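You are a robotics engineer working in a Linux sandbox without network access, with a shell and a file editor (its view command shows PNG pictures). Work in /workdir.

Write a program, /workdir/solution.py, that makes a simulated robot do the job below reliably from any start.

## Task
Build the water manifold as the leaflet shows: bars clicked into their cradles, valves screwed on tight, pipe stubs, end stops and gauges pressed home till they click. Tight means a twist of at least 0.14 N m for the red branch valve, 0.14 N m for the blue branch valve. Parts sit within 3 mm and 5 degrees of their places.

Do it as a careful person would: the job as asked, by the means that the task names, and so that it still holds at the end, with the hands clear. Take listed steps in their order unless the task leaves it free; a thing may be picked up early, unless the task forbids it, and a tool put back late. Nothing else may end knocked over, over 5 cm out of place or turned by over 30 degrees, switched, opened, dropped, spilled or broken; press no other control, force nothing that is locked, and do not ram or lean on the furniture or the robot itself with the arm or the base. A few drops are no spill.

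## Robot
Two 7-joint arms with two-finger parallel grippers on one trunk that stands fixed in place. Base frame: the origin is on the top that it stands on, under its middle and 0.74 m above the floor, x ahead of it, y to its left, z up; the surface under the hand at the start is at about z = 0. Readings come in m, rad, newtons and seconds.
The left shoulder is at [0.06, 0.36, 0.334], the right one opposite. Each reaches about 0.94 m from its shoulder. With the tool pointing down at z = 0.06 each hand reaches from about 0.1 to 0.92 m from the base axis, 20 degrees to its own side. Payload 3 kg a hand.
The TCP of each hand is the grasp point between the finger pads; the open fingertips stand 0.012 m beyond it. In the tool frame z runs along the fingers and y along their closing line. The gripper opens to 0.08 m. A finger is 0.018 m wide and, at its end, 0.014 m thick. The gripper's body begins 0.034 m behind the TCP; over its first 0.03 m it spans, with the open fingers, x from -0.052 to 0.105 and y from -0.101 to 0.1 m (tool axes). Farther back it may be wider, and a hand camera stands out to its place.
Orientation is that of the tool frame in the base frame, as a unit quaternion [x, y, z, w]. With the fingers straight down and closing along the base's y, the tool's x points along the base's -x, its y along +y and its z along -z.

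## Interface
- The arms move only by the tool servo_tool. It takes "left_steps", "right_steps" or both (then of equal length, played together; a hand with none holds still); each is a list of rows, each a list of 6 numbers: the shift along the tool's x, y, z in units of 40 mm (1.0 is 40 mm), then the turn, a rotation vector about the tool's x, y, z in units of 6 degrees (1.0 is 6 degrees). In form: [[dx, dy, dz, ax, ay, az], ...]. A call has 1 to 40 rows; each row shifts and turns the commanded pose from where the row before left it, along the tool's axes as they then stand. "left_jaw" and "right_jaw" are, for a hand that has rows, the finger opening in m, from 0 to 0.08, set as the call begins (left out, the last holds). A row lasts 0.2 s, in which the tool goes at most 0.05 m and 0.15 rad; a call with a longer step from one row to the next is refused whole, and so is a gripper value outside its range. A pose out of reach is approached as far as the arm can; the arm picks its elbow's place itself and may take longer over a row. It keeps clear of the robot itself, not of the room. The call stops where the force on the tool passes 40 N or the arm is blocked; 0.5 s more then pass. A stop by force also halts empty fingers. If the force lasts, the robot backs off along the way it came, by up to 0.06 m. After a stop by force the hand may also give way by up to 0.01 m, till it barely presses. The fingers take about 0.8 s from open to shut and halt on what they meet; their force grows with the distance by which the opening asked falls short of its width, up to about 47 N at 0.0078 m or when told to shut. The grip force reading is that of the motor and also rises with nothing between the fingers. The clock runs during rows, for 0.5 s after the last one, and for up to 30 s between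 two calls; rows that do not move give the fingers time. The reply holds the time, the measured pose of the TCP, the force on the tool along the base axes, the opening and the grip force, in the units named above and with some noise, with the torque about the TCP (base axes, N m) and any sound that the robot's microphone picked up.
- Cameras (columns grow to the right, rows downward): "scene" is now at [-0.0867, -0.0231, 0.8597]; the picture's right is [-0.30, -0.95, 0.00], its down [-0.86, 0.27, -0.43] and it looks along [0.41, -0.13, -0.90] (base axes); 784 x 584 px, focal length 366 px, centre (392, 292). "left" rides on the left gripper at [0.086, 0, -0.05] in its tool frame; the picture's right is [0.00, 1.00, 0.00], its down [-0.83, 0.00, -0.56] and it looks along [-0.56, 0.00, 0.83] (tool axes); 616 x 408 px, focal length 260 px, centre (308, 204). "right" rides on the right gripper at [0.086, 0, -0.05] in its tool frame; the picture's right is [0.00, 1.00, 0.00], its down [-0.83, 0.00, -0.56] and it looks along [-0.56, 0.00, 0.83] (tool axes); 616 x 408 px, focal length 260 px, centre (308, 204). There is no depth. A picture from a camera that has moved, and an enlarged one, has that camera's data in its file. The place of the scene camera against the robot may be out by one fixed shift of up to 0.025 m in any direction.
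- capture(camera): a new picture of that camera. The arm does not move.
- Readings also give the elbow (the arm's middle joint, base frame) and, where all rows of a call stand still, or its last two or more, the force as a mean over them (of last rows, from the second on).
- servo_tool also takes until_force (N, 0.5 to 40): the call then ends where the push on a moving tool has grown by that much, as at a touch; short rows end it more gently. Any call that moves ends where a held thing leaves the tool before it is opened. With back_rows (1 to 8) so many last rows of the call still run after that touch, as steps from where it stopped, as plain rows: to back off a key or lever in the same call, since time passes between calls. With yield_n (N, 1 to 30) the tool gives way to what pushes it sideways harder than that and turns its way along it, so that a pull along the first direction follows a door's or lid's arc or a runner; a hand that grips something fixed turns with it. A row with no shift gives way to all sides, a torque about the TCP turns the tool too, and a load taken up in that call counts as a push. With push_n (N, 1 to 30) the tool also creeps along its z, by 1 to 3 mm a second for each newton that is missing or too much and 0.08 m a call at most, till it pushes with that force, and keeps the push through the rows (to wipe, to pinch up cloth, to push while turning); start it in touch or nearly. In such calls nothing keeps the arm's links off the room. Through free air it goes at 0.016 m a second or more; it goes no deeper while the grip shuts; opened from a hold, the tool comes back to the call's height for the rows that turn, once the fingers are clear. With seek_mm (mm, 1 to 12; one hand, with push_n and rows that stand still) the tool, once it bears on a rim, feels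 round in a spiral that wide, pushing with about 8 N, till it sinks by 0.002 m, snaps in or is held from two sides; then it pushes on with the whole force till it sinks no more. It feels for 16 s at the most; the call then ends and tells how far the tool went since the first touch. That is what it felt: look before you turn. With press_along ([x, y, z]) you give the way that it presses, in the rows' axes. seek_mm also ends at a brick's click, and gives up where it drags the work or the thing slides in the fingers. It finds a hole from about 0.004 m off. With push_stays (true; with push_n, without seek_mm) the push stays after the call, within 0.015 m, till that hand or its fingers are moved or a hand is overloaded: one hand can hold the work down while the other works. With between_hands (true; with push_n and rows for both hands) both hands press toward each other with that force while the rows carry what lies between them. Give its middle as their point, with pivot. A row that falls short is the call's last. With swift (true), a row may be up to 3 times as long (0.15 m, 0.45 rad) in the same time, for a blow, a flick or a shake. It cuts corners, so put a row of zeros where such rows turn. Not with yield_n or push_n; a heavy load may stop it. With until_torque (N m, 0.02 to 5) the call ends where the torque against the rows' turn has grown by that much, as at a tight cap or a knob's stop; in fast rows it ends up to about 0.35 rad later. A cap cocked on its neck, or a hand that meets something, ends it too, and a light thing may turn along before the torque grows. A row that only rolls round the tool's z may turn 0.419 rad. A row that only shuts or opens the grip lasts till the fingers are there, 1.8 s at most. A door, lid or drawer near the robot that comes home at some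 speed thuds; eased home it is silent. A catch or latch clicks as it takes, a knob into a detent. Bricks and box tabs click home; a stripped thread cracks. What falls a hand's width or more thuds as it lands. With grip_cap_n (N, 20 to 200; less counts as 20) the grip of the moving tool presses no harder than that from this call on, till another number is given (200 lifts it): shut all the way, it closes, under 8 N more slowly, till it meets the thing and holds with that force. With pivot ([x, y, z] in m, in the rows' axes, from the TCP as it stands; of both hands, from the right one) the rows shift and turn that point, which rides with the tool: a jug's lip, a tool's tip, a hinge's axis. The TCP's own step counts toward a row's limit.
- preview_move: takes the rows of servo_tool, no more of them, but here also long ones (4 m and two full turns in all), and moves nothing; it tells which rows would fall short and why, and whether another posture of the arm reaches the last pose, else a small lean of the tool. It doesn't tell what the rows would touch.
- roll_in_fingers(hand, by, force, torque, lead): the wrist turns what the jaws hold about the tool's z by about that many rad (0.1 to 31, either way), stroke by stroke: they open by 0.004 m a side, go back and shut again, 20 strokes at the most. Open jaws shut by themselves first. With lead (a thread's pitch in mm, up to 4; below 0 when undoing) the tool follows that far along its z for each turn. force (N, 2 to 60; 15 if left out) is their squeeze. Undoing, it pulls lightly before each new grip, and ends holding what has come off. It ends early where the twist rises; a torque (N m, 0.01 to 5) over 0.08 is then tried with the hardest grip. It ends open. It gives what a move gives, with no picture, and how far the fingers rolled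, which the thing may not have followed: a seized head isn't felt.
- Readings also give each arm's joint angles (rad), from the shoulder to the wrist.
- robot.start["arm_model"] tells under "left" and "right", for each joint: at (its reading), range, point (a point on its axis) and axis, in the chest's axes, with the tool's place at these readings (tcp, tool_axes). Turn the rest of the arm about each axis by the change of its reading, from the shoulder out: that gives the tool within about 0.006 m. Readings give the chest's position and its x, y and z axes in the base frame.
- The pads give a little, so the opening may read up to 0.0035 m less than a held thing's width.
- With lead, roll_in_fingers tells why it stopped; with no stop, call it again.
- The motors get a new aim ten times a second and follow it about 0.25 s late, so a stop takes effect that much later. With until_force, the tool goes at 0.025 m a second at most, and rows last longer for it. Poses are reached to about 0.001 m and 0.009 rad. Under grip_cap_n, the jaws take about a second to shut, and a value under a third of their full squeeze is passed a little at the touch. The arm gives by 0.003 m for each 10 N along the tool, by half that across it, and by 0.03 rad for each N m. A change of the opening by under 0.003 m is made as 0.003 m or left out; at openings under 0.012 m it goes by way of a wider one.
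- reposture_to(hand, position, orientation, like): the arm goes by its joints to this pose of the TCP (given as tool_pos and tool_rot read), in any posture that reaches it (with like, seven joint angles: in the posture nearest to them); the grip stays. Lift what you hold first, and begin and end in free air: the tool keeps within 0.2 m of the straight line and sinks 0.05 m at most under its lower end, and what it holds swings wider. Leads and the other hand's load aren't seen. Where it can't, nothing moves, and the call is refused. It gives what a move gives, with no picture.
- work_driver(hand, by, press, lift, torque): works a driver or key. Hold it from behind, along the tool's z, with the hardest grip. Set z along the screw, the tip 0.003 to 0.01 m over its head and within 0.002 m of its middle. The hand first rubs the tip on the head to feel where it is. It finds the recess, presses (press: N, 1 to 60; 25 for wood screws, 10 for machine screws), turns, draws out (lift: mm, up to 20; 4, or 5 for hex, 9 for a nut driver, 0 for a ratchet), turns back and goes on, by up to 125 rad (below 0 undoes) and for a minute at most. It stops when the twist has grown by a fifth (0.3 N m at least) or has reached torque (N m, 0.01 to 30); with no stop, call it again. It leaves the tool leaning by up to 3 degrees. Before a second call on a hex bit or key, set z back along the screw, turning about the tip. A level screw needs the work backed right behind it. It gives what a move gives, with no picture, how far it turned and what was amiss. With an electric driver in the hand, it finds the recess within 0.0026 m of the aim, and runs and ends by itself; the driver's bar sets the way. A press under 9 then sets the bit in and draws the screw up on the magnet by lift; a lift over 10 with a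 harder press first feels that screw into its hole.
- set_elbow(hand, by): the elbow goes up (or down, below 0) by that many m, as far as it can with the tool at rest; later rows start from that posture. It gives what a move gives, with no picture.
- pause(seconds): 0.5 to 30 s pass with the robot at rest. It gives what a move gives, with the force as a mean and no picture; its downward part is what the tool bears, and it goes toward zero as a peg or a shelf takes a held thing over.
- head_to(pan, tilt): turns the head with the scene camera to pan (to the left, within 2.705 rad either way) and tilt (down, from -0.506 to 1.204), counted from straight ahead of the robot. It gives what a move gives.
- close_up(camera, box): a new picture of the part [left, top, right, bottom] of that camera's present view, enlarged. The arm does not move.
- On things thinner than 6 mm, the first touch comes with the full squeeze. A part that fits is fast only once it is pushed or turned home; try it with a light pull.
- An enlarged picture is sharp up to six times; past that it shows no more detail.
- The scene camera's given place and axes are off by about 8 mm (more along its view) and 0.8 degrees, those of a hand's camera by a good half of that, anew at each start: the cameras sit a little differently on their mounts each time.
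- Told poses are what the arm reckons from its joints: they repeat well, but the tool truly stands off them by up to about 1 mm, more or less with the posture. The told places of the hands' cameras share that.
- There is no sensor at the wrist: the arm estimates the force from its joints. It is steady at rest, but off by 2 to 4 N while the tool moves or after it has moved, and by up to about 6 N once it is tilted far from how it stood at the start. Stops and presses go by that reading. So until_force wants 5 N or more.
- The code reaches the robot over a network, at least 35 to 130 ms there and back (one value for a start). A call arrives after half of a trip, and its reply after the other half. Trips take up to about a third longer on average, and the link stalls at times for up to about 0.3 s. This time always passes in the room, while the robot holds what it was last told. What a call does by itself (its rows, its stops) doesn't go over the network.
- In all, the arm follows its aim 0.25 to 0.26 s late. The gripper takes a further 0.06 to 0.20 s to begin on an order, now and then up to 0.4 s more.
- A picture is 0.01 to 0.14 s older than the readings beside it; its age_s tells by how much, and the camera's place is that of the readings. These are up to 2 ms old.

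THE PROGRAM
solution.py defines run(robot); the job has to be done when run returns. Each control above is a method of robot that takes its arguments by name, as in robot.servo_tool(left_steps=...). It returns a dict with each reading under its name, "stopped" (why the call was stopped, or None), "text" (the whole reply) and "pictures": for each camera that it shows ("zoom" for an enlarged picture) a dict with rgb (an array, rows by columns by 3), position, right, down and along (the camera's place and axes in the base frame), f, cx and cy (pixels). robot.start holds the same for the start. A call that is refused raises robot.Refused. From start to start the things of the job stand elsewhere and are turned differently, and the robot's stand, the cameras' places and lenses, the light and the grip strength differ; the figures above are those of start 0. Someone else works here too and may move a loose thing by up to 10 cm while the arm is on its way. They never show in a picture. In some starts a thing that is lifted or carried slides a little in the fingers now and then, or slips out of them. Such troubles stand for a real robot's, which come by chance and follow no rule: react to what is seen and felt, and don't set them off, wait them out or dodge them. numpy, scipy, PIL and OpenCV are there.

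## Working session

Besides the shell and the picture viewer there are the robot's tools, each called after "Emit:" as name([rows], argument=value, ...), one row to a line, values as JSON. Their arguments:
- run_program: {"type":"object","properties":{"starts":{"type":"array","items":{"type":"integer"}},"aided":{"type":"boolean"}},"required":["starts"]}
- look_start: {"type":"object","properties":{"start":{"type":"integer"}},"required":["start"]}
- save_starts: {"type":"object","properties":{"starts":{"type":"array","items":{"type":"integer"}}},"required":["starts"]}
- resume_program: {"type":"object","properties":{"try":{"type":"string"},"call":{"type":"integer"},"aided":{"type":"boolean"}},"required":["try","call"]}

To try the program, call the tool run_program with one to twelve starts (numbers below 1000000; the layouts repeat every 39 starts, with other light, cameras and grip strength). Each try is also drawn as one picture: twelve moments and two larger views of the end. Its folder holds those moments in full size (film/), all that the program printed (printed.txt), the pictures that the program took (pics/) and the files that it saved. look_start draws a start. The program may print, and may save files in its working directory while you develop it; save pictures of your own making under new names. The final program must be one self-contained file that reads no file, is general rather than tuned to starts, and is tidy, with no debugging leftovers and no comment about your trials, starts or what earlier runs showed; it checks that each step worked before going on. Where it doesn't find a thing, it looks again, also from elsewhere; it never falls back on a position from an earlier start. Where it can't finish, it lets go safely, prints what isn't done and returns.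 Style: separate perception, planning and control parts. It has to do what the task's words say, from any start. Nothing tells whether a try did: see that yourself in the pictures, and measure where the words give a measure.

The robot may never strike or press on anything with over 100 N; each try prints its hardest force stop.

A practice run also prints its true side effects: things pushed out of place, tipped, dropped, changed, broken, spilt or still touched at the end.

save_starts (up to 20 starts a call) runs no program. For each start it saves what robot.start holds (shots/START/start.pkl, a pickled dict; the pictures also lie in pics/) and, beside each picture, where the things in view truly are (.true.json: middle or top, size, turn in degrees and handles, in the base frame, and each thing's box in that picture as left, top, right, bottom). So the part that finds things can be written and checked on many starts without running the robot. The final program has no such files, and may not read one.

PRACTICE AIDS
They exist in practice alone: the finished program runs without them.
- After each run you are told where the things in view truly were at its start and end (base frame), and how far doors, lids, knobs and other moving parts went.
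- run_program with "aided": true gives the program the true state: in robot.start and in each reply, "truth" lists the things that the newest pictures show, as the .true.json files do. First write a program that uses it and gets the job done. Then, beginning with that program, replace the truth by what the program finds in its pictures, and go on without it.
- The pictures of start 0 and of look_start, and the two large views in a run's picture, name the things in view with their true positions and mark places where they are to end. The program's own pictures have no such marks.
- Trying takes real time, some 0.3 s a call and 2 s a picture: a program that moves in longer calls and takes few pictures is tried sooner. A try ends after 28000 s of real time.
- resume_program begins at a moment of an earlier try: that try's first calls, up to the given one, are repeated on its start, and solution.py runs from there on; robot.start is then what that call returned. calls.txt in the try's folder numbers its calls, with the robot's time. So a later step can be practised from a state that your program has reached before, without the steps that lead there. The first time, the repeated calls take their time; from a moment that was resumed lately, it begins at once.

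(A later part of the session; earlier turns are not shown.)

Emit:
run_program(starts=[0,1,2,3,6,9,12,13,16,19,26,31])

```text
start 0: the program ran to its end; ended at 4401 s after 1962 calls; force stops 0; side effects: none; picture: runs/030_start0/film.png
truly, at the start (base frame, m): hot manifold bar middle [0.15, 0.171, 0.02], turned -107.0 degrees; red branch valve middle [0.371, 0.022, 0.014], turned -170.0 degrees; long red pipe stub middle [0.374, 0.219, 0.055], turned -76.0 degrees; pressure gauge middle [0.522, -0.159, 0.02], turned -81.0 degrees; red branch valve middle [0.259, 0.068, 0.029], turned -90.0 degrees; short red pipe stub middle [0.388, 0.16, 0.04], turned -76.0 degrees; end stop middle [0.476, 0.183, 0.013], turned -71.0 degrees; red branch valve middle [0.334, 0.294, 0.014], turned -5.0 degrees; short red pipe stub middle [0.402, 0.102, 0.04], turned -76.0 degrees; end stop middle [0.592, 0.208, 0.013], turned -99.0 degrees; cold manifold bar middle [0.302, -0.477, 0.02], turned -72.0 degrees; blue branch valve middle [0.143, -0.232, 0.014], turned -10.0 degrees; short blue pipe stub middle [0.423, -0.42, 0.04], turned -92.0 degrees; end stop middle [0.498, -0.392, 0.013], turned -95.0 degrees; blue branch valve middle [0.587, -0.538, 0.014], turned 129.0 degrees; short blue pipe stub middle [0.422, -0.48, 0.04], turned -92.0 degrees
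truly, at the end (base frame, m): hot manifold bar middle [0.268, -0.15, 0.04], turned 90.0 degrees; red branch valve middle [0.264, -0.15, 0.077], turned -92.0 degrees; long red pipe stub middle [0.374, 0.219, 0.055], turned -76.0 degrees; pressure gauge middle [0.522, -0.159, 0.02], turned -81.0 degrees; red branch valve middle [0.264, -0.23, 0.077], turned -89.0 degrees; short red pipe stub middle [0.388, 0.16, 0.04], turned -76.0 degrees; end stop middle [0.476, 0.183, 0.013], turned -71.0 degrees; red branch valve middle [0.264, -0.07, 0.077], turned -88.0 degrees; short red pipe stub middle [0.402, 0.102, 0.04], turned -76.0 degrees; end stop middle [0.592, 0.208, 0.013], turned -99.0 degrees; cold manifold bar middle [0.362, -0.15, 0.04], turned 90.0 degrees; blue branch valve middle [0.358, -0.069, 0.077], turned -98.0 degrees; short blue pipe stub middle [0.362, -0.15, 0.121], turned -46.0 degrees; end stop middle [0.209, -0.727, 0.013], turned -140.0 degrees; blue branch valve middle [0.358, -0.23, 0.077], turned -91.0 degrees; short blue pipe stub middle [0.422, -0.479, 0.04], turned -92.0 degrees
Not done: blue valve, blue valve, red valve, red valve, red valve, blue short stub, red short stub, red short stub, blue long stub, red long stub, end stop, end stop, end stop, gauge, gauge

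start 1: the program ran to its end; ended at 2256 s after 1083 calls; force stops 0; side effects: none; picture: runs/030_start1/film.png
truly, at the start (base frame, m): hot manifold bar middle [0.201, 0.101, 0.02], turned -70.0 degrees; red branch valve middle [0.451, -0.119, 0.014], turned -170.0 degrees; long red pipe stub middle [0.417, 0.123, 0.055], turned -88.0 degrees; pressure gauge middle [0.473, -0.224, 0.02], turned -148.0 degrees; red branch valve middle [0.332, 0.077, 0.029], turned -80.0 degrees; short red pipe stub middle [0.419, 0.063, 0.04], turned -88.0 degrees; end stop middle [0.53, 0.004, 0.013], turned -111.0 degrees; red branch valve middle [0.686, 0.063, 0.014], turned 63.0 degrees; short red pipe stub middle [0.421, 0.003, 0.04], turned -88.0 degrees; end stop middle [0.53, 0.146, 0.013], turned -115.0 degrees; cold manifold bar middle [0.111, -0.482, 0.014], turned -173.0 degrees; blue branch valve middle [0.439, -0.374, 0.014], turned 72.0 degrees; short blue pipe stub middle [0.34, -0.445, 0.04], turned -97.0 degrees; end stop middle [0.436, -0.455, 0.013], turned -71.0 degrees; blue branch valve middle [0.478, -0.615, 0.014], turned 142.0 degrees; short blue pipe stub middle [0.333, -0.504, 0.04], turned -97.0 degrees
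truly, at the end (base frame, m): hot manifold bar middle [0.268, -0.25, 0.041], turned -90.0 degrees; red branch valve middle [0.264, -0.249, 0.078], turned -100.0 degrees; long red pipe stub middle [0.417, 0.123, 0.055], turned -88.0 degrees; pressure gauge middle [0.473, -0.224, 0.02], turned -148.0 degrees; red branch valve middle [0.264, -0.33, 0.078], turned -92.0 degrees; short red pipe stub middle [0.267, -0.33, 0.124], turned 149.0 degrees; end stop middle [0.53, 0.004, 0.013], turned -111.0 degrees; red branch valve middle [0.264, -0.17, 0.078], turned -90.0 degrees; short red pipe stub middle [0.421, 0.003, 0.04], turned -88.0 degrees; end stop middle [0.53, 0.146, 0.013], turned -115.0 degrees; cold manifold bar middle [0.111, -0.482, 0.014], turned -173.0 degrees; blue branch valve middle [0.439, -0.374, 0.014], turned 72.0 degrees; short blue pipe stub middle [0.34, -0.445, 0.04], turned -97.0 degrees; end stop middle [0.436, -0.455, 0.013], turned -71.0 degrees; blue branch valve middle [0.478, -0.615, 0.014], turned 142.0 degrees; short blue pipe stub middle [0.333, -0.504, 0.04], turned -97.0 degrees
Not done: blue bar, blue valve, blue valve, blue valve, red valve, red valve, blue short stub, blue short stub, red short stub, red short stub, blue long stub, red long stub, end stop, end stop, end stop, end stop, gauge, gauge

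start 2: the program ran to its end; ended at 4704 s after 2375 calls; force stops 1, the hardest at 40 N; side effects: none; picture: runs/030_start2/film.png
truly, at the start (base frame, m): hot manifold bar middle [0.168, 0.195, 0.02], turned -89.0 degrees; red branch valve middle [0.156, -0.076, 0.014], turned 15.0 degrees; long red pipe stub middle [0.374, 0.237, 0.055], turned -85.0 degrees; pressure gauge middle [0.472, -0.025, 0.02], turned -126.0 degrees; red branch valve middle [0.255, 0.134, 0.029], turned -68.0 degrees; short red pipe stub middle [0.379, 0.177, 0.04], turned -85.0 degrees; end stop middle [0.454, 0.154, 0.013], turned -61.0 degrees; red branch valve middle [0.185, 0.371, 0.014], turned 91.0 degrees; short red pipe stub middle [0.384, 0.117, 0.04], turned -85.0 degrees; end stop middle [0.477, 0.335, 0.013], turned -83.0 degrees; cold manifold bar middle [0.189, -0.413, 0.014], turned 73.0 degrees; blue branch valve middle [0.472, -0.181, 0.014], turned -88.0 degrees; short blue pipe stub middle [0.396, -0.309, 0.04], turned -98.0 degrees; end stop middle [0.458, -0.243, 0.013], turned -75.0 degrees; blue branch valve middle [0.302, -0.42, 0.014], turned 99.0 degrees; short blue pipe stub middle [0.387, -0.368, 0.04], turned -98.0 degrees
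truly, at the end (base frame, m): hot manifold bar middle [0.268, -0.1, 0.04], turned 90.0 degrees; red branch valve middle [0.264, -0.1, 0.077], turned -87.0 degrees; long red pipe stub middle [0.374, 0.237, 0.055], turned -85.0 degrees; pressure gauge middle [0.472, -0.025, 0.02], turned -126.0 degrees; red branch valve middle [0.264, -0.18, 0.077], turned -91.0 degrees; short red pipe stub middle [0.379, 0.177, 0.04], turned -85.0 degrees; end stop middle [0.362, -0.1, 0.149], turned -135.0 degrees; red branch valve middle [0.185, 0.371, 0.014], turned 91.0 degrees; short red pipe stub middle [0.384, 0.117, 0.04], turned -85.0 degrees; end stop middle [0.477, 0.335, 0.013], turned -83.0 degrees; cold manifold bar middle [0.362, -0.1, 0.04], turned 90.0 degrees; blue branch valve middle [0.358, -0.18, 0.077], turned -89.0 degrees; short blue pipe stub middle [0.396, -0.309, 0.04], turned -98.0 degrees; end stop middle [0.299, -0.667, 0.013], turned -149.0 degrees; blue branch valve middle [0.358, -0.019, 0.077], turned -91.0 degrees; short blue pipe stub middle [0.362, -0.1, 0.121], turned 27.0 degrees
Not done: blue valve, blue valve, red valve, red valve, red valve, blue short stub, red short stub, red short stub, blue long stub, red long stub, end stop, end stop, end stop, gauge, gauge

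start 3: the program ran to its end; ended at 3737 s after 1852 calls; force stops 2, the hardest at 40 N; side effects: none; picture: runs/030_start3/film.png
truly, at the start (base frame, m): hot manifold bar middle [0.238, 0.089, 0.02], turned -93.0 degrees; red branch valve middle [0.071, -0.112, 0.014], turned -44.0 degrees; long red pipe stub middle [0.396, 0.157, 0.055], turned -87.0 degrees; pressure gauge middle [0.295, -0.083, 0.02], turned -146.0 degrees; red branch valve middle [0.321, 0.014, 0.014], turned 107.0 degrees; short red pipe stub middle [0.399, 0.098, 0.04], turned -87.0 degrees; end stop middle [0.549, 0.063, 0.013], turned -84.0 degrees; red branch valve middle [0.411, 0.242, 0.014], turned 167.0 degrees; short red pipe stub middle [0.402, 0.038, 0.04], turned -87.0 degrees; end stop middle [0.477, 0.087, 0.013], turned -94.0 degrees; cold manifold bar middle [0.138, -0.609, 0.014], turned 131.0 degrees; blue branch valve middle [0.375, -0.423, 0.014], turned -8.0 degrees; short blue pipe stub middle [0.393, -0.547, 0.04], turned -96.0 degrees; end stop middle [0.48, -0.503, 0.013], turned -59.0 degrees; blue branch valve middle [0.624, -0.517, 0.014], turned 65.0 degrees; short blue pipe stub middle [0.387, -0.607, 0.04], turned -96.0 degrees
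truly, at the end (base frame, m): hot manifold bar middle [0.268, -0.25, 0.04], turned 90.0 degrees; red branch valve middle [0.265, -0.331, 0.083], turned -85.0 degrees; long red pipe stub middle [0.396, 0.157, 0.055], turned -87.0 degrees; pressure gauge middle [0.362, -0.33, 0.186], turned -132.0 degrees; red branch valve middle [0.264, -0.17, 0.077], turned -95.0 degrees; short red pipe stub middle [0.399, 0.098, 0.04], turned -87.0 degrees; end stop middle [0.549, 0.063, 0.013], turned -84.0 degrees; red branch valve middle [0.264, -0.25, 0.077], turned -92.0 degrees; short red pipe stub middle [0.402, 0.038, 0.04], turned -87.0 degrees; end stop middle [0.477, 0.087, 0.013], turned -94.0 degrees; cold manifold bar middle [0.362, -0.25, 0.04], turned -90.0 degrees; blue branch valve middle [0.358, -0.249, 0.077], turned -104.0 degrees; short blue pipe stub middle [0.362, -0.25, 0.121], turned -77.0 degrees; end stop middle [0.362, -0.25, 0.149], turned -75.0 degrees; blue branch valve middle [0.361, -0.174, 0.077], turned -21.0 degrees; short blue pipe stub middle [0.388, -0.606, 0.04], turned -96.0 degrees
Not done: blue valve, red valve, red valve, red valve, blue short stub, red short stub, red short stub, red long stub, end stop, end stop, end stop, gauge

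start 6: the program ran to its end; ended at 4278 s after 2479 calls; force stops 0; side effects: none; picture: runs/030_start6/film.png
truly, at the start (base frame, m): hot manifold bar middle [0.117, 0.06, 0.02], turned -77.0 degrees; red branch valve middle [0.471, 0.108, 0.014], turned -38.0 degrees; long red pipe stub middle [0.38, 0.276, 0.055], turned -91.0 degrees; pressure gauge middle [0.321, 0.02, 0.02], turned -147.0 degrees; red branch valve middle [0.271, 0.1, 0.029], turned -57.0 degrees; short red pipe stub middle [0.379, 0.216, 0.04], turned -91.0 degrees; end stop middle [0.478, 0.048, 0.013], turned -93.0 degrees; red branch valve middle [0.277, 0.275, 0.014], turned 106.0 degrees; short red pipe stub middle [0.378, 0.156, 0.04], turned -91.0 degrees; end stop middle [0.479, 0.214, 0.013], turned -55.0 degrees; blue branch valve middle [0.301, -0.327, 0.014], turned 44.0 degrees; short blue pipe stub middle [0.406, -0.373, 0.04], turned -90.0 degrees; end stop middle [0.485, -0.31, 0.013], turned -68.0 degrees; blue branch valve middle [0.633, -0.516, 0.014], turned 87.0 degrees; short blue pipe stub middle [0.406, -0.433, 0.04], turned -90.0 degrees; end stop middle [0.548, -0.412, 0.013], turned -102.0 degrees
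truly, at the end (base frame, m): hot manifold bar middle [0.268, -0.15, 0.04], turned 90.0 degrees; red branch valve middle [0.265, -0.152, 0.077], turned -56.0 degrees; long red pipe stub middle [0.38, 0.276, 0.055], turned -91.0 degrees; pressure gauge middle [0.322, 0.019, 0.02], turned -139.0 degrees; red branch valve middle [0.265, -0.23, 0.077], turned -91.0 degrees; short red pipe stub middle [0.268, -0.15, 0.121], turned -149.0 degrees; end stop middle [0.362, -0.15, 0.149], turned -138.0 degrees; red branch valve middle [0.264, -0.07, 0.077], turned -86.0 degrees; short red pipe stub middle [0.268, -0.23, 0.121], turned -179.0 degrees; end stop middle [0.268, -0.23, 0.149], turned -82.0 degrees; cold manifold bar middle [0.362, -0.15, 0.04], turned -90.0 degrees; blue branch valve middle [0.36, -0.153, 0.077], turned -31.0 degrees; short blue pipe stub middle [0.362, -0.15, 0.121], turned -31.0 degrees; end stop middle [0.268, -0.15, 0.149], turned -53.0 degrees; blue branch valve middle [0.358, -0.07, 0.077], turned -92.0 degrees; short blue pipe stub middle [0.362, -0.07, 0.121], turned -90.0 degrees
Not done: blue valve, red valve, blue long stub, red long stub, gauge, gauge

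start 9: the program ran to its end; ended at 4006 s after 1832 calls; force stops 0; side effects: none; picture: runs/030_start9/film.png
truly, at the start (base frame, m): hot manifold bar middle [0.157, -0.034, 0.02], turned -105.0 degrees; red branch valve middle [0.327, -0.078, 0.014], turned -9.0 degrees; long red pipe stub middle [0.397, 0.15, 0.055], turned -91.0 degrees; pressure gauge middle [0.476, -0.256, 0.02], turned 21.0 degrees; red branch valve middle [0.288, 0.1, 0.014], turned -113.0 degrees; short red pipe stub middle [0.396, 0.09, 0.04], turned -91.0 degrees; end stop middle [0.435, -0.054, 0.013], turned -118.0 degrees; red branch valve middle [0.337, 0.275, 0.014], turned -54.0 degrees; short red pipe stub middle [0.396, 0.03, 0.04], turned -91.0 degrees; end stop middle [0.522, 0.009, 0.013], turned -106.0 degrees; blue branch valve middle [0.36, -0.425, 0.014], turned 87.0 degrees; short blue pipe stub middle [0.349, -0.514, 0.04], turned -105.0 degrees; end stop middle [0.427, -0.5, 0.013], turned -60.0 degrees; blue branch valve middle [0.534, -0.636, 0.014], turned -80.0 degrees; short blue pipe stub middle [0.334, -0.572, 0.04], turned -105.0 degrees; end stop middle [0.537, -0.521, 0.013], turned -52.0 degrees
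truly, at the end (base frame, m): hot manifold bar middle [0.268, -0.25, 0.041], turned -90.0 degrees; red branch valve middle [0.266, -0.334, 0.078], turned -26.0 degrees; long red pipe stub middle [0.397, 0.15, 0.055], turned -91.0 degrees; pressure gauge middle [0.362, -0.33, 0.186], turned 7.0 degrees; red branch valve middle [0.265, -0.171, 0.078], turned -86.0 degrees; short red pipe stub middle [0.396, 0.09, 0.04], turned -91.0 degrees; end stop middle [0.362, -0.17, 0.149], turned -71.0 degrees; red branch valve middle [0.264, -0.251, 0.078], turned -84.0 degrees; short red pipe stub middle [0.396, 0.03, 0.04], turned -91.0 degrees; end stop middle [0.522, 0.009, 0.013], turned -106.0 degrees; cold manifold bar middle [0.362, -0.25, 0.04], turned -90.0 degrees; blue branch valve middle [0.358, -0.17, 0.077], turned -88.0 degrees; short blue pipe stub middle [0.362, -0.17, 0.121], turned 0.0 degrees; end stop middle [0.427, -0.5, 0.013], turned -60.0 degrees; blue branch valve middle [0.358, -0.33, 0.077], turned -92.0 degrees; short blue pipe stub middle [0.335, -0.574, 0.04], turned -106.0 degrees
Not done: blue valve, red valve, red valve, red valve, blue short stub, red short stub, red short stub, red long stub, end stop, end stop, end stop, gauge

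start 12: the program ran to its end; ended at 3256 s after 1791 calls; force stops 0; side effects: none; picture: runs/030_start12/film.png
truly, at the start (base frame, m): hot manifold bar middle [0.177, 0.087, 0.02], turned -82.0 degrees; red branch valve middle [0.295, 0.034, 0.014], turned 75.0 degrees; long red pipe stub middle [0.394, 0.22, 0.055], turned -78.0 degrees; pressure gauge middle [0.473, -0.036, 0.02], turned 57.0 degrees; red branch valve middle [0.293, 0.132, 0.029], turned -55.0 degrees; short red pipe stub middle [0.406, 0.162, 0.04], turned -78.0 degrees; end stop middle [0.528, 0.163, 0.013], turned -57.0 degrees; red branch valve middle [0.569, 0.279, 0.014], turned 116.0 degrees; short red pipe stub middle [0.419, 0.103, 0.04], turned -78.0 degrees; end stop middle [0.593, 0.167, 0.013], turned -124.0 degrees; blue branch valve middle [0.444, -0.278, 0.014], turned -18.0 degrees; short blue pipe stub middle [0.359, -0.381, 0.04], turned -74.0 degrees; end stop middle [0.468, -0.384, 0.013], turned -88.0 degrees; blue branch valve middle [0.553, -0.395, 0.014], turned 132.0 degrees; short blue pipe stub middle [0.375, -0.438, 0.04], turned -74.0 degrees; end stop middle [0.461, -0.502, 0.013], turned -97.0 degrees
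truly, at the end (base frame, m): hot manifold bar middle [0.268, -0.15, 0.041], turned 90.0 degrees; red branch valve middle [0.264, -0.149, 0.078], turned -103.0 degrees; long red pipe stub middle [0.268, -0.07, 0.138], turned 168.0 degrees; pressure gauge middle [0.268, -0.07, 0.188], turned 72.0 degrees; red branch valve middle [0.266, -0.233, 0.079], turned -26.0 degrees; short red pipe stub middle [0.406, 0.161, 0.04], turned -78.0 degrees; end stop middle [0.528, 0.163, 0.013], turned -57.0 degrees; red branch valve middle [0.267, -0.074, 0.079], turned -9.0 degrees; short red pipe stub middle [0.419, 0.103, 0.04], turned -78.0 degrees; end stop middle [0.593, 0.167, 0.013], turned -124.0 degrees; cold manifold bar middle [0.362, -0.15, 0.04], turned -90.0 degrees; blue branch valve middle [0.358, -0.23, 0.077], turned -91.0 degrees; short blue pipe stub middle [0.36, -0.38, 0.04], turned -74.0 degrees; end stop middle [0.362, -0.15, 0.149], turned -59.0 degrees; blue branch valve middle [0.358, -0.149, 0.077], turned -106.0 degrees; short blue pipe stub middle [0.362, -0.15, 0.121], turned -46.0 degrees
Not done: blue valve, blue valve, red valve, blue short stub, red short stub, red short stub, blue long stub, end stop, end stop, end stop, gauge

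start 13: the program ran to its end; ended at 608 s after 426 calls; force stops 8, the hardest at 43 N; side effects: none; picture: runs/030_start13/film.png
truly, at the start (base frame, m): hot manifold bar middle [0.153, 0.088, 0.02], turned -76.0 degrees; red branch valve middle [0.513, -0.198, 0.014], turned 71.0 degrees; long red pipe stub middle [0.36, 0.118, 0.055], turned -67.0 degrees; pressure gauge middle [0.318, -0.078, 0.02], turned -65.0 degrees; red branch valve middle [0.276, 0.085, 0.014], turned 63.0 degrees; short red pipe stub middle [0.384, 0.063, 0.04], turned -67.0 degrees; end stop middle [0.488, 0.086, 0.013], turned -71.0 degrees; red branch valve middle [0.648, 0.101, 0.014], turned 171.0 degrees; short red pipe stub middle [0.407, 0.008, 0.04], turned -67.0 degrees; end stop middle [0.504, 0.184, 0.013], turned -90.0 degrees; cold manifold bar middle [0.179, -0.51, 0.014], turned -178.0 degrees; blue branch valve middle [0.432, -0.249, 0.014], turned -121.0 degrees; short blue pipe stub middle [0.361, -0.483, 0.04], turned -101.0 degrees; end stop middle [0.489, -0.483, 0.013], turned -79.0 degrees; blue branch valve middle [0.342, -0.712, 0.014], turned 130.0 degrees; short blue pipe stub middle [0.35, -0.542, 0.04], turned -101.0 degrees
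truly, at the end (base frame, m): hot manifold bar middle [0.268, -0.252, 0.046], turned 90.0 degrees; red branch valve middle [0.513, -0.198, 0.014], turned 71.0 degrees; long red pipe stub middle [0.36, 0.118, 0.055], turned -67.0 degrees; pressure gauge middle [0.318, -0.078, 0.02], turned -65.0 degrees; red branch valve middle [0.276, 0.085, 0.014], turned 63.0 degrees; short red pipe stub middle [0.384, 0.063, 0.04], turned -67.0 degrees; end stop middle [0.488, 0.086, 0.013], turned -71.0 degrees; red branch valve middle [0.648, 0.101, 0.014], turned 171.0 degrees; short red pipe stub middle [0.407, 0.008, 0.04], turned -67.0 degrees; end stop middle [0.504, 0.184, 0.013], turned -90.0 degrees; cold manifold bar middle [0.362, -0.256, 0.046], turned -90.0 degrees; blue branch valve middle [0.185, -0.817, 0.014], turned 30.0 degrees; short blue pipe stub middle [0.361, -0.483, 0.04], turned -101.0 degrees; end stop middle [0.489, -0.483, 0.013], turned -79.0 degrees; blue branch valve middle [0.342, -0.712, 0.014], turned 130.0 degrees; short blue pipe stub middle [0.35, -0.542, 0.04], turned -101.0 degrees
Not done: blue bar, red bar, blue valve, blue valve, blue valve, red valve, red valve, red valve, blue short stub, blue short stub, red short stub, red short stub, blue long stub, red long stub, end stop, end stop, end stop, end stop, gauge, gauge

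start 16: the program ran to its end; ended at 1034 s after 751 calls; force stops 0; side effects: none; picture: runs/030_start16/film.png
truly, at the start (base frame, m): hot manifold bar middle [0.15, 0.078, 0.02], turned -94.0 degrees; red branch valve middle [0.039, -0.149, 0.014], turned 104.0 degrees; long red pipe stub middle [0.335, 0.124, 0.055], turned -88.0 degrees; pressure gauge middle [0.439, 0.032, 0.02], turned 17.0 degrees; red branch valve middle [0.272, 0.064, 0.029], turned -73.0 degrees; short red pipe stub middle [0.338, 0.064, 0.04], turned -88.0 degrees; end stop middle [0.523, 0.081, 0.013], turned -93.0 degrees; red branch valve middle [0.231, 0.272, 0.014], turned 38.0 degrees; short red pipe stub middle [0.34, 0.004, 0.04], turned -88.0 degrees; end stop middle [0.466, 0.107, 0.013], turned -60.0 degrees; cold manifold bar middle [0.057, -0.528, 0.014], turned -139.0 degrees; blue branch valve middle [0.106, -0.21, 0.014], turned -88.0 degrees; short blue pipe stub middle [0.26, -0.414, 0.04], turned -93.0 degrees; end stop middle [0.396, -0.344, 0.013], turned -97.0 degrees; blue branch valve middle [0.307, -0.669, 0.014], turned 126.0 degrees; short blue pipe stub middle [0.256, -0.474, 0.04], turned -93.0 degrees
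truly, at the end (base frame, m): hot manifold bar middle [0.456, 0.268, 0.02], turned -77.0 degrees; red branch valve middle [0.039, -0.149, 0.014], turned 104.0 degrees; long red pipe stub middle [0.335, 0.124, 0.055], turned -88.0 degrees; pressure gauge middle [0.439, 0.032, 0.02], turned 17.0 degrees; red branch valve middle [0.272, 0.064, 0.029], turned -73.0 degrees; short red pipe stub middle [0.338, 0.064, 0.04], turned -88.0 degrees; end stop middle [0.523, 0.081, 0.013], turned -93.0 degrees; red branch valve middle [0.231, 0.272, 0.014], turned 38.0 degrees; short red pipe stub middle [0.34, 0.004, 0.04], turned -88.0 degrees; end stop middle [0.466, 0.107, 0.013], turned -60.0 degrees; blue branch valve middle [0.106, -0.21, 0.014], turned -88.0 degrees; end stop middle [0.396, -0.344, 0.013], turned -97.0 degrees; blue branch valve middle [0.307, -0.669, 0.014], turned 126.0 degrees; short blue pipe stub middle [0.256, -0.474, 0.04], turned -93.0 degrees; end stop middle [0.352, -0.591, 0.013], turned 84.0 degrees; blue branch valve middle [0.531, -0.684, 0.014], turned 116.0 degrees
Not done: blue bar, red bar, blue valve, blue valve, blue valve, red valve, red valve, red valve, blue short stub, blue short stub, red short stub, red short stub, blue long stub, red long stub, end stop, end stop, end stop, end stop, gauge, gauge

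start 19: the program ran to its end; ended at 3298 s after 1480 calls; force stops 1, the hardest at 44 N; side effects: none; picture: runs/030_start19/film.png
truly, at the start (base frame, m): hot manifold bar middle [0.235, 0.367, 0.02], turned -92.0 degrees; red branch valve middle [0.074, 0.142, 0.014], turned 142.0 degrees; long red pipe stub middle [0.396, 0.423, 0.055], turned -83.0 degrees; pressure gauge middle [0.468, 0.155, 0.02], turned 41.0 degrees; red branch valve middle [0.334, 0.314, 0.029], turned -84.0 degrees; short red pipe stub middle [0.403, 0.363, 0.04], turned -83.0 degrees; end stop middle [0.438, 0.234, 0.013], turned -106.0 degrees; red branch valve middle [0.618, 0.411, 0.014], turned 104.0 degrees; short red pipe stub middle [0.41, 0.303, 0.04], turned -83.0 degrees; end stop middle [0.543, 0.416, 0.013], turned -53.0 degrees; cold manifold bar middle [0.217, -0.24, 0.014], turned -14.0 degrees; blue branch valve middle [0.46, -0.016, 0.014], turned 53.0 degrees; short blue pipe stub middle [0.397, -0.189, 0.04], turned -85.0 degrees; end stop middle [0.472, -0.12, 0.013], turned -106.0 degrees; blue branch valve middle [0.517, -0.462, 0.014], turned -171.0 degrees; short blue pipe stub middle [0.403, -0.249, 0.04], turned -85.0 degrees
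truly, at the end (base frame, m): hot manifold bar middle [0.268, 0.05, 0.04], turned -90.0 degrees; red branch valve middle [0.264, 0.13, 0.077], turned -96.0 degrees; long red pipe stub middle [0.268, 0.13, 0.136], turned -153.0 degrees; pressure gauge middle [0.268, 0.13, 0.187], turned 72.0 degrees; red branch valve middle [0.264, -0.03, 0.077], turned -92.0 degrees; short red pipe stub middle [0.403, 0.363, 0.04], turned -83.0 degrees; end stop middle [0.268, 0.05, 0.149], turned -48.0 degrees; red branch valve middle [0.264, 0.05, 0.077], turned -87.0 degrees; short red pipe stub middle [0.268, 0.05, 0.121], turned -52.0 degrees; end stop middle [0.543, 0.416, 0.013], turned -53.0 degrees; cold manifold bar middle [0.362, 0.05, 0.041], turned -90.0 degrees; blue branch valve middle [0.358, -0.03, 0.078], turned -88.0 degrees; short blue pipe stub middle [0.397, -0.189, 0.04], turned -85.0 degrees; end stop middle [0.472, -0.12, 0.013], turned -106.0 degrees; blue branch valve middle [0.358, 0.13, 0.078], turned -91.0 degrees; short blue pipe stub middle [0.403, -0.249, 0.04], turned -85.0 degrees
Not done: blue valve, blue valve, blue valve, red valve, blue short stub, blue short stub, red short stub, blue long stub, end stop, end stop, end stop, gauge

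start 26: the program ran to its end; ended at 2815 s after 1441 calls; force stops 1, the hardest at 46 N; side effects: none; picture: runs/030_start26/film.png
truly, at the start (base frame, m): hot manifold bar middle [0.085, 0.047, 0.02], turned -86.0 degrees; red branch valve middle [0.306, -0.027, 0.014], turned -14.0 degrees; long red pipe stub middle [0.301, 0.202, 0.055], turned -115.0 degrees; pressure gauge middle [0.407, -0.086, 0.02], turned 1.0 degrees; red branch valve middle [0.208, -0.014, 0.029], turned -80.0 degrees; short red pipe stub middle [0.275, 0.148, 0.04], turned -115.0 degrees; end stop middle [0.366, 0.043, 0.013], turned -107.0 degrees; red branch valve middle [0.537, 0.151, 0.014], turned 40.0 degrees; short red pipe stub middle [0.25, 0.094, 0.04], turned -115.0 degrees; end stop middle [0.453, 0.103, 0.013], turned -129.0 degrees; blue branch valve middle [0.418, -0.221, 0.014], turned -67.0 degrees; short blue pipe stub middle [0.331, -0.467, 0.04], turned -101.0 degrees; end stop middle [0.32, -0.394, 0.013], turned -118.0 degrees; blue branch valve middle [0.345, -0.668, 0.014], turned -169.0 degrees; short blue pipe stub middle [0.32, -0.525, 0.04], turned -101.0 degrees; end stop middle [0.426, -0.421, 0.013], turned -63.0 degrees
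truly, at the end (base frame, m): hot manifold bar middle [0.085, 0.047, 0.02], turned -86.0 degrees; red branch valve middle [0.306, -0.027, 0.014], turned -14.0 degrees; long red pipe stub middle [0.301, 0.202, 0.055], turned -115.0 degrees; pressure gauge middle [0.312, -0.28, 0.188], turned -72.0 degrees; red branch valve middle [0.208, -0.014, 0.029], turned -80.0 degrees; short red pipe stub middle [0.275, 0.148, 0.04], turned -115.0 degrees; end stop middle [0.366, 0.043, 0.013], turned -107.0 degrees; red branch valve middle [0.537, 0.151, 0.014], turned 40.0 degrees; short red pipe stub middle [0.25, 0.094, 0.04], turned -115.0 degrees; end stop middle [0.453, 0.103, 0.013], turned -129.0 degrees; cold manifold bar middle [0.312, -0.2, 0.041], turned -90.0 degrees; blue branch valve middle [0.308, -0.28, 0.078], turned -87.0 degrees; short blue pipe stub middle [0.331, -0.471, 0.04], turned -101.0 degrees; end stop middle [0.32, -0.394, 0.013], turned -118.0 degrees; blue branch valve middle [0.309, -0.123, 0.078], turned -37.0 degrees; short blue pipe stub middle [0.319, -0.53, 0.04], turned -101.0 degrees
Not done: red bar, blue valve, blue valve, red valve, red valve, red valve, blue short stub, blue short stub, red short stub, red short stub, red long stub, end stop, end stop, end stop, end stop, gauge

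start 31: the program ran to its end; ended at 619 s after 428 calls; force stops 0; side effects: none; picture: runs/030_start31/film.png
truly, at the start (base frame, m): hot manifold bar middle [0.093, 0.031, 0.02], turned -96.0 degrees; red branch valve middle [0.207, 0.007, 0.014], turned -19.0 degrees; long red pipe stub middle [0.343, 0.162, 0.055], turned -79.0 degrees; pressure gauge middle [0.409, -0.175, 0.02], turned 122.0 degrees; red branch valve middle [0.252, 0.084, 0.029], turned -100.0 degrees; short red pipe stub middle [0.355, 0.103, 0.04], turned -79.0 degrees; end stop middle [0.553, -0.005, 0.013], turned -98.0 degrees; red branch valve middle [0.344, 0.257, 0.014], turned -14.0 degrees; short red pipe stub middle [0.366, 0.044, 0.04], turned -79.0 degrees; end stop middle [0.484, 0.083, 0.013], turned -120.0 degrees; blue branch valve middle [0.405, -0.352, 0.014], turned 73.0 degrees; short blue pipe stub middle [0.337, -0.452, 0.04], turned -90.0 degrees; end stop middle [0.42, -0.428, 0.013], turned -117.0 degrees; blue branch valve middle [0.391, -0.652, 0.014], turned -98.0 degrees; short blue pipe stub middle [0.337, -0.512, 0.04], turned -90.0 degrees; end stop middle [0.402, -0.563, 0.013], turned -123.0 degrees
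truly, at the end (base frame, m): hot manifold bar middle [0.093, 0.031, 0.02], turned -96.0 degrees; red branch valve middle [0.207, 0.007, 0.014], turned -19.0 degrees; long red pipe stub middle [0.343, 0.162, 0.055], turned -79.0 degrees; pressure gauge middle [0.409, -0.175, 0.02], turned 122.0 degrees; red branch valve middle [0.252, 0.084, 0.029], turned -100.0 degrees; short red pipe stub middle [0.355, 0.103, 0.04], turned -79.0 degrees; end stop middle [0.553, -0.005, 0.013], turned -98.0 degrees; red branch valve middle [0.344, 0.257, 0.014], turned -14.0 degrees; short red pipe stub middle [0.366, 0.044, 0.04], turned -79.0 degrees; end stop middle [0.484, 0.083, 0.013], turned -120.0 degrees; cold manifold bar middle [0.164, -0.511, 0.014], turned -146.0 degrees; blue branch valve middle [0.405, -0.352, 0.014], turned 73.0 degrees; short blue pipe stub middle [0.337, -0.452, 0.04], turned -90.0 degrees; end stop middle [0.42, -0.428, 0.013], turned -117.0 degrees; blue branch valve middle [0.391, -0.652, 0.014], turned -98.0 degrees; short blue pipe stub middle [0.337, -0.512, 0.04], turned -90.0 degrees
Not done: blue bar, red bar, blue valve, blue valve, blue valve, red valve, red valve, red valve, blue short stub, blue short stub, red short stub, red short stub, blue long stub, red long stub, end stop, end stop, end stop, end stop, gauge, gauge
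```

```bash
cd /workdir; grep -h "END\|CRASH" runs/030_*/log.txt | sed 's/\[.*\]//' | tr '\n' ';'; echo; grep -h -B0 "tighten\|roll_\|  valve " runs/030_start6/log.txt | cut -c1-230 | sed 's/heard None//; s/the twist at the wrist rose to the torque asked for/TW/; s/pos.*w 0/w 0/' | head -48
```

```text
4401.1 #1958 END  real 4441 cpu 198;2255.6 #1038 END  real 2457 cpu 240;3255.9 #1789 END  real 3394 cpu 252; 608.0 #426 END  real 779 cpu 77;1033.9 #750 END  real 1437 cpu 339;3297.9 #1475 END  real 3533 cpu 183;4704.3 #2356 END  real 4724 cpu 346;2814.6 #1438 END  real 2858 cpu 198;3737.1 #1826 END  real 3811 cpu 247; 619.4 #428 END  real 969 cpu 277;4278.0 #2477 END  real 4320 cpu 324;4005.8 #1829 END  real 4110 cpu 263;
 530.0 #364   valve 0.76 [0.6, 1.4, 7.5] [-0.0, -0.0, -1.3]
 536.9 #369     roll_ None  w 0.0368 rolled 18.85 7 M [-0.11, 0.15, 0.14]
 625.4 #391   tighten False [0.03, 0.03, 0.04, 0.04, 0.04, 0.04, 0.04, 0.04, 0.04, 0.04, 0.04, 0.04, 0.03, 0.04, 0.05, 0.04, 0.04] open 0.0
 625.4 #392     roll_ TW  w 0.0387 rolled 0.192 2 M [-0.22, 0.09, 0.13]
 667.1 #413   tighten False [0.01, 0.08, 0.09, 0.09, 0.1, 0.1, 0.11, 0.13, 0.14, 0.15, 0.15, 0.2, 0.19, 0.21, 0.21, 0.22, 0.21] open -0.03
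 667.1 #414     roll_ TW  w 0.0378 rolled 0.192 2 M [0.02, 0.1, 0.13]
 708.8 #435   tighten False [0.22, 0.22, 0.22, 0.22, 0.22, 0.22, 0.22, 0.22, 0.23, 0.23, 0.23, 0.23, 0.23, 0.23, 0.23, 0.23, 0.23] open 0.24
 708.8 #436     roll_ TW  w 0.0378 rolled 0.035 2 M [-0.12, 0.17, 0.1]
 751.1 #457   tighten False [0.06, 0.26, 0.28, 0.28, 0.29, 0.29, 0.29, 0.28, 0.28, 0.28, 0.27, 0.28, 0.28, 0.27, 0.29, 0.28, 0.28] open 0.1
 751.1 #458     roll_ TW  w 0.0378 rolled 0.297 2 M [-0.28, 0.03, 0.04]
 793.1 #479   tighten False [0.1, 0.1, 0.09, 0.1, 0.1, 0.09, 0.1, 0.1, 0.1, 0.1, 0.1, 0.1, 0.11, 0.1, 0.1, 0.1, 0.11] open 0.07
 793.1 #480     roll_ TW  w 0.0378 rolled 0.209 2 M [-0.22, -0.1, -0.08]
 834.4 #501   tighten False [-0.03, -0.02, -0.02, -0.03, -0.02, -0.02, -0.02, -0.01, -0.01, -0.01, -0.01, -0.01, 0.0, 0.0, 0.0, 0.0, 0.0] open 0.0
 834.4 #502     roll_ TW  w 0.0378 rolled 0.017 2 M [-0.07, -0.03, -0.01]
 876.8 #523   tighten False [0.09, 0.09, 0.09, 0.1, 0.09, 0.09, 0.1, 0.09, 0.09, 0.09, 0.09, 0.1, 0.1, 0.09, 0.1, 0.1, 0.1] open 0.05
 876.8 #524     roll_ TW  w 0.0578 rolled 0.035 2 M [0.04, 0.08, 0.18]
 925.3 #546   tighten False [0.08, 0.08, 0.08, 0.08, 0.08, 0.09, 0.08, 0.08, 0.07, 0.08, 0.08, 0.08, 0.08, 0.06, 0.08, 0.07, 0.08] open 0.06
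 927.9 #550   valve 0.76 [-1.0, 1.8, -0.4] [0.0, 0.0, -3.5]
 941.5 #559   valve 0.75 [0.5, 0.7, 2.9] [-0.0, -0.0, 91.3]
 948.5 #564     roll_ TW  w 0.0369 rolled 0.0 2 M [-0.08, -0.07, 0.17]
 962.0 #566     roll_ TW  w 0.0357 rolled 0.0 2 M [-0.24, -0.13, 0.08]
 974.7 #568     roll_ TW  w 0.0357 rolled 0.0 2 M [-0.21, -0.13, 0.07]
 987.6 #570     roll_ TW  w 0.0357 rolled 0.0 2 M [0.0, 0.14, 0.11]
1000.8 #572     roll_ TW  w 0.0357 rolled 0.017 2 M [-0.11, -0.26, 0.1]
1013.8 #574     roll_ TW  w 0.0357 rolled 0.0 2 M [-0.21, 0.07, 0.04]
1027.3 #576     roll_ TW  w 0.0357 rolled 0.017 2 M [-0.25, 0.09, -0.04]
1040.2 #578     roll_ TW  w 0.0357 rolled 0.017 2 M [-0.14, 0.1, 0.01]
1056.1 #583   valve 0.78 [0.4, 0.7, 2.7] [-0.0, -0.0, 97.5]
1059.4 #587   valve 0.77 [0.8, 1.0, 2.3] [0.0, -0.0, -3.6]
1066.5 #592     roll_ TW  w 0.0377 rolled 0.035 2 M [-0.19, -0.07, 0.07]
1079.3 #593     roll_ TW  w 0.0357 rolled 0.035 2 M [0.07, -0.12, -0.05]
1092.9 #595     roll_ TW  w 0.0357 rolled 0.017 2 M [0.02, -0.25, -0.08]
1106.4 #597     roll_ TW  w 0.0357 rolled 0.0 2 M [-0.07, -0.11, -0.09]
1119.5 #599     roll_ TW  w 0.0357 rolled 0.0 2 M [-0.05, -0.1, 0.03]
1132.8 #601     roll_ TW  w 0.0357 rolled 0.035 2 M [-0.08, 0.1, 0.09]
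1146.0 #603     roll_ TW  w 0.0357 rolled 0.017 2 M [-0.19, -0.06, -0.05]
1159.0 #605     roll_ TW  w 0.0357 rolled 0.0 2 M [0.02, -0.01, 0.03]
1174.8 #610   valve 0.79 [0.5, 0.7, 2.6] [-0.0, -0.0, 97.3]
--
1268.7 #677   valve 0.74 [-0.6, -0.6, 5.4] [-0.0, -0.0, -1.2]
1273.6 #680     roll_ None  w 0.0385 rolled 16.755 6 M [0.14, -0.24, 0.11]
1339.2 #681     roll_ None  w 0.0387 rolled 2.094 2 M [0.1, -0.02, 0.08]
1382.9 #702   tighten False [0.05, 0.1, 0.18, 0.01, 0.03, 0.05, -0.02, 0.06, 0.14, 0.1, 0.02, 0.09, 0.05, 0.04, 0.02, 0.09, 0.15] open 0.16
1382.9 #703     roll_ TW  w 0.0387 rolled 1.763 3 M [0.28, -0.08, -0.04]
1419.7 #711   tighten True [-0.05, -0.03, -0.05, 0.83] open 0.03
1422.3 #715   valve 0.77 [-0.2, -0.7, -0.0] [0.0, 0.0, 58.2]
--
1646.8 #872   valve 0.78 [0.1, -0.2, 5.6] [0.0, 0.0, -1.4]
```

```bash
cd /workdir && ls && wc -l src/*.py
```

```text
dev
pics
runs
shots
solution.py
src
start0
v
   124 src/00_head.py
    82 src/10_solids.py
   155 src/12_parts.py
   126 src/20_view.py
   175 src/24_fit.py
   228 src/26_find.py
    87 src/30_scene.py
   141 src/40_kin.py
   170 src/42_room.py
    65 src/44_station.py
   114 src/46_grasp.py
   274 src/48_plan.py
   133 src/60_body.py
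   129 src/62_pilot.py
   284 src/70_skills.py
   119 src/80_job.py
  2406 total
```

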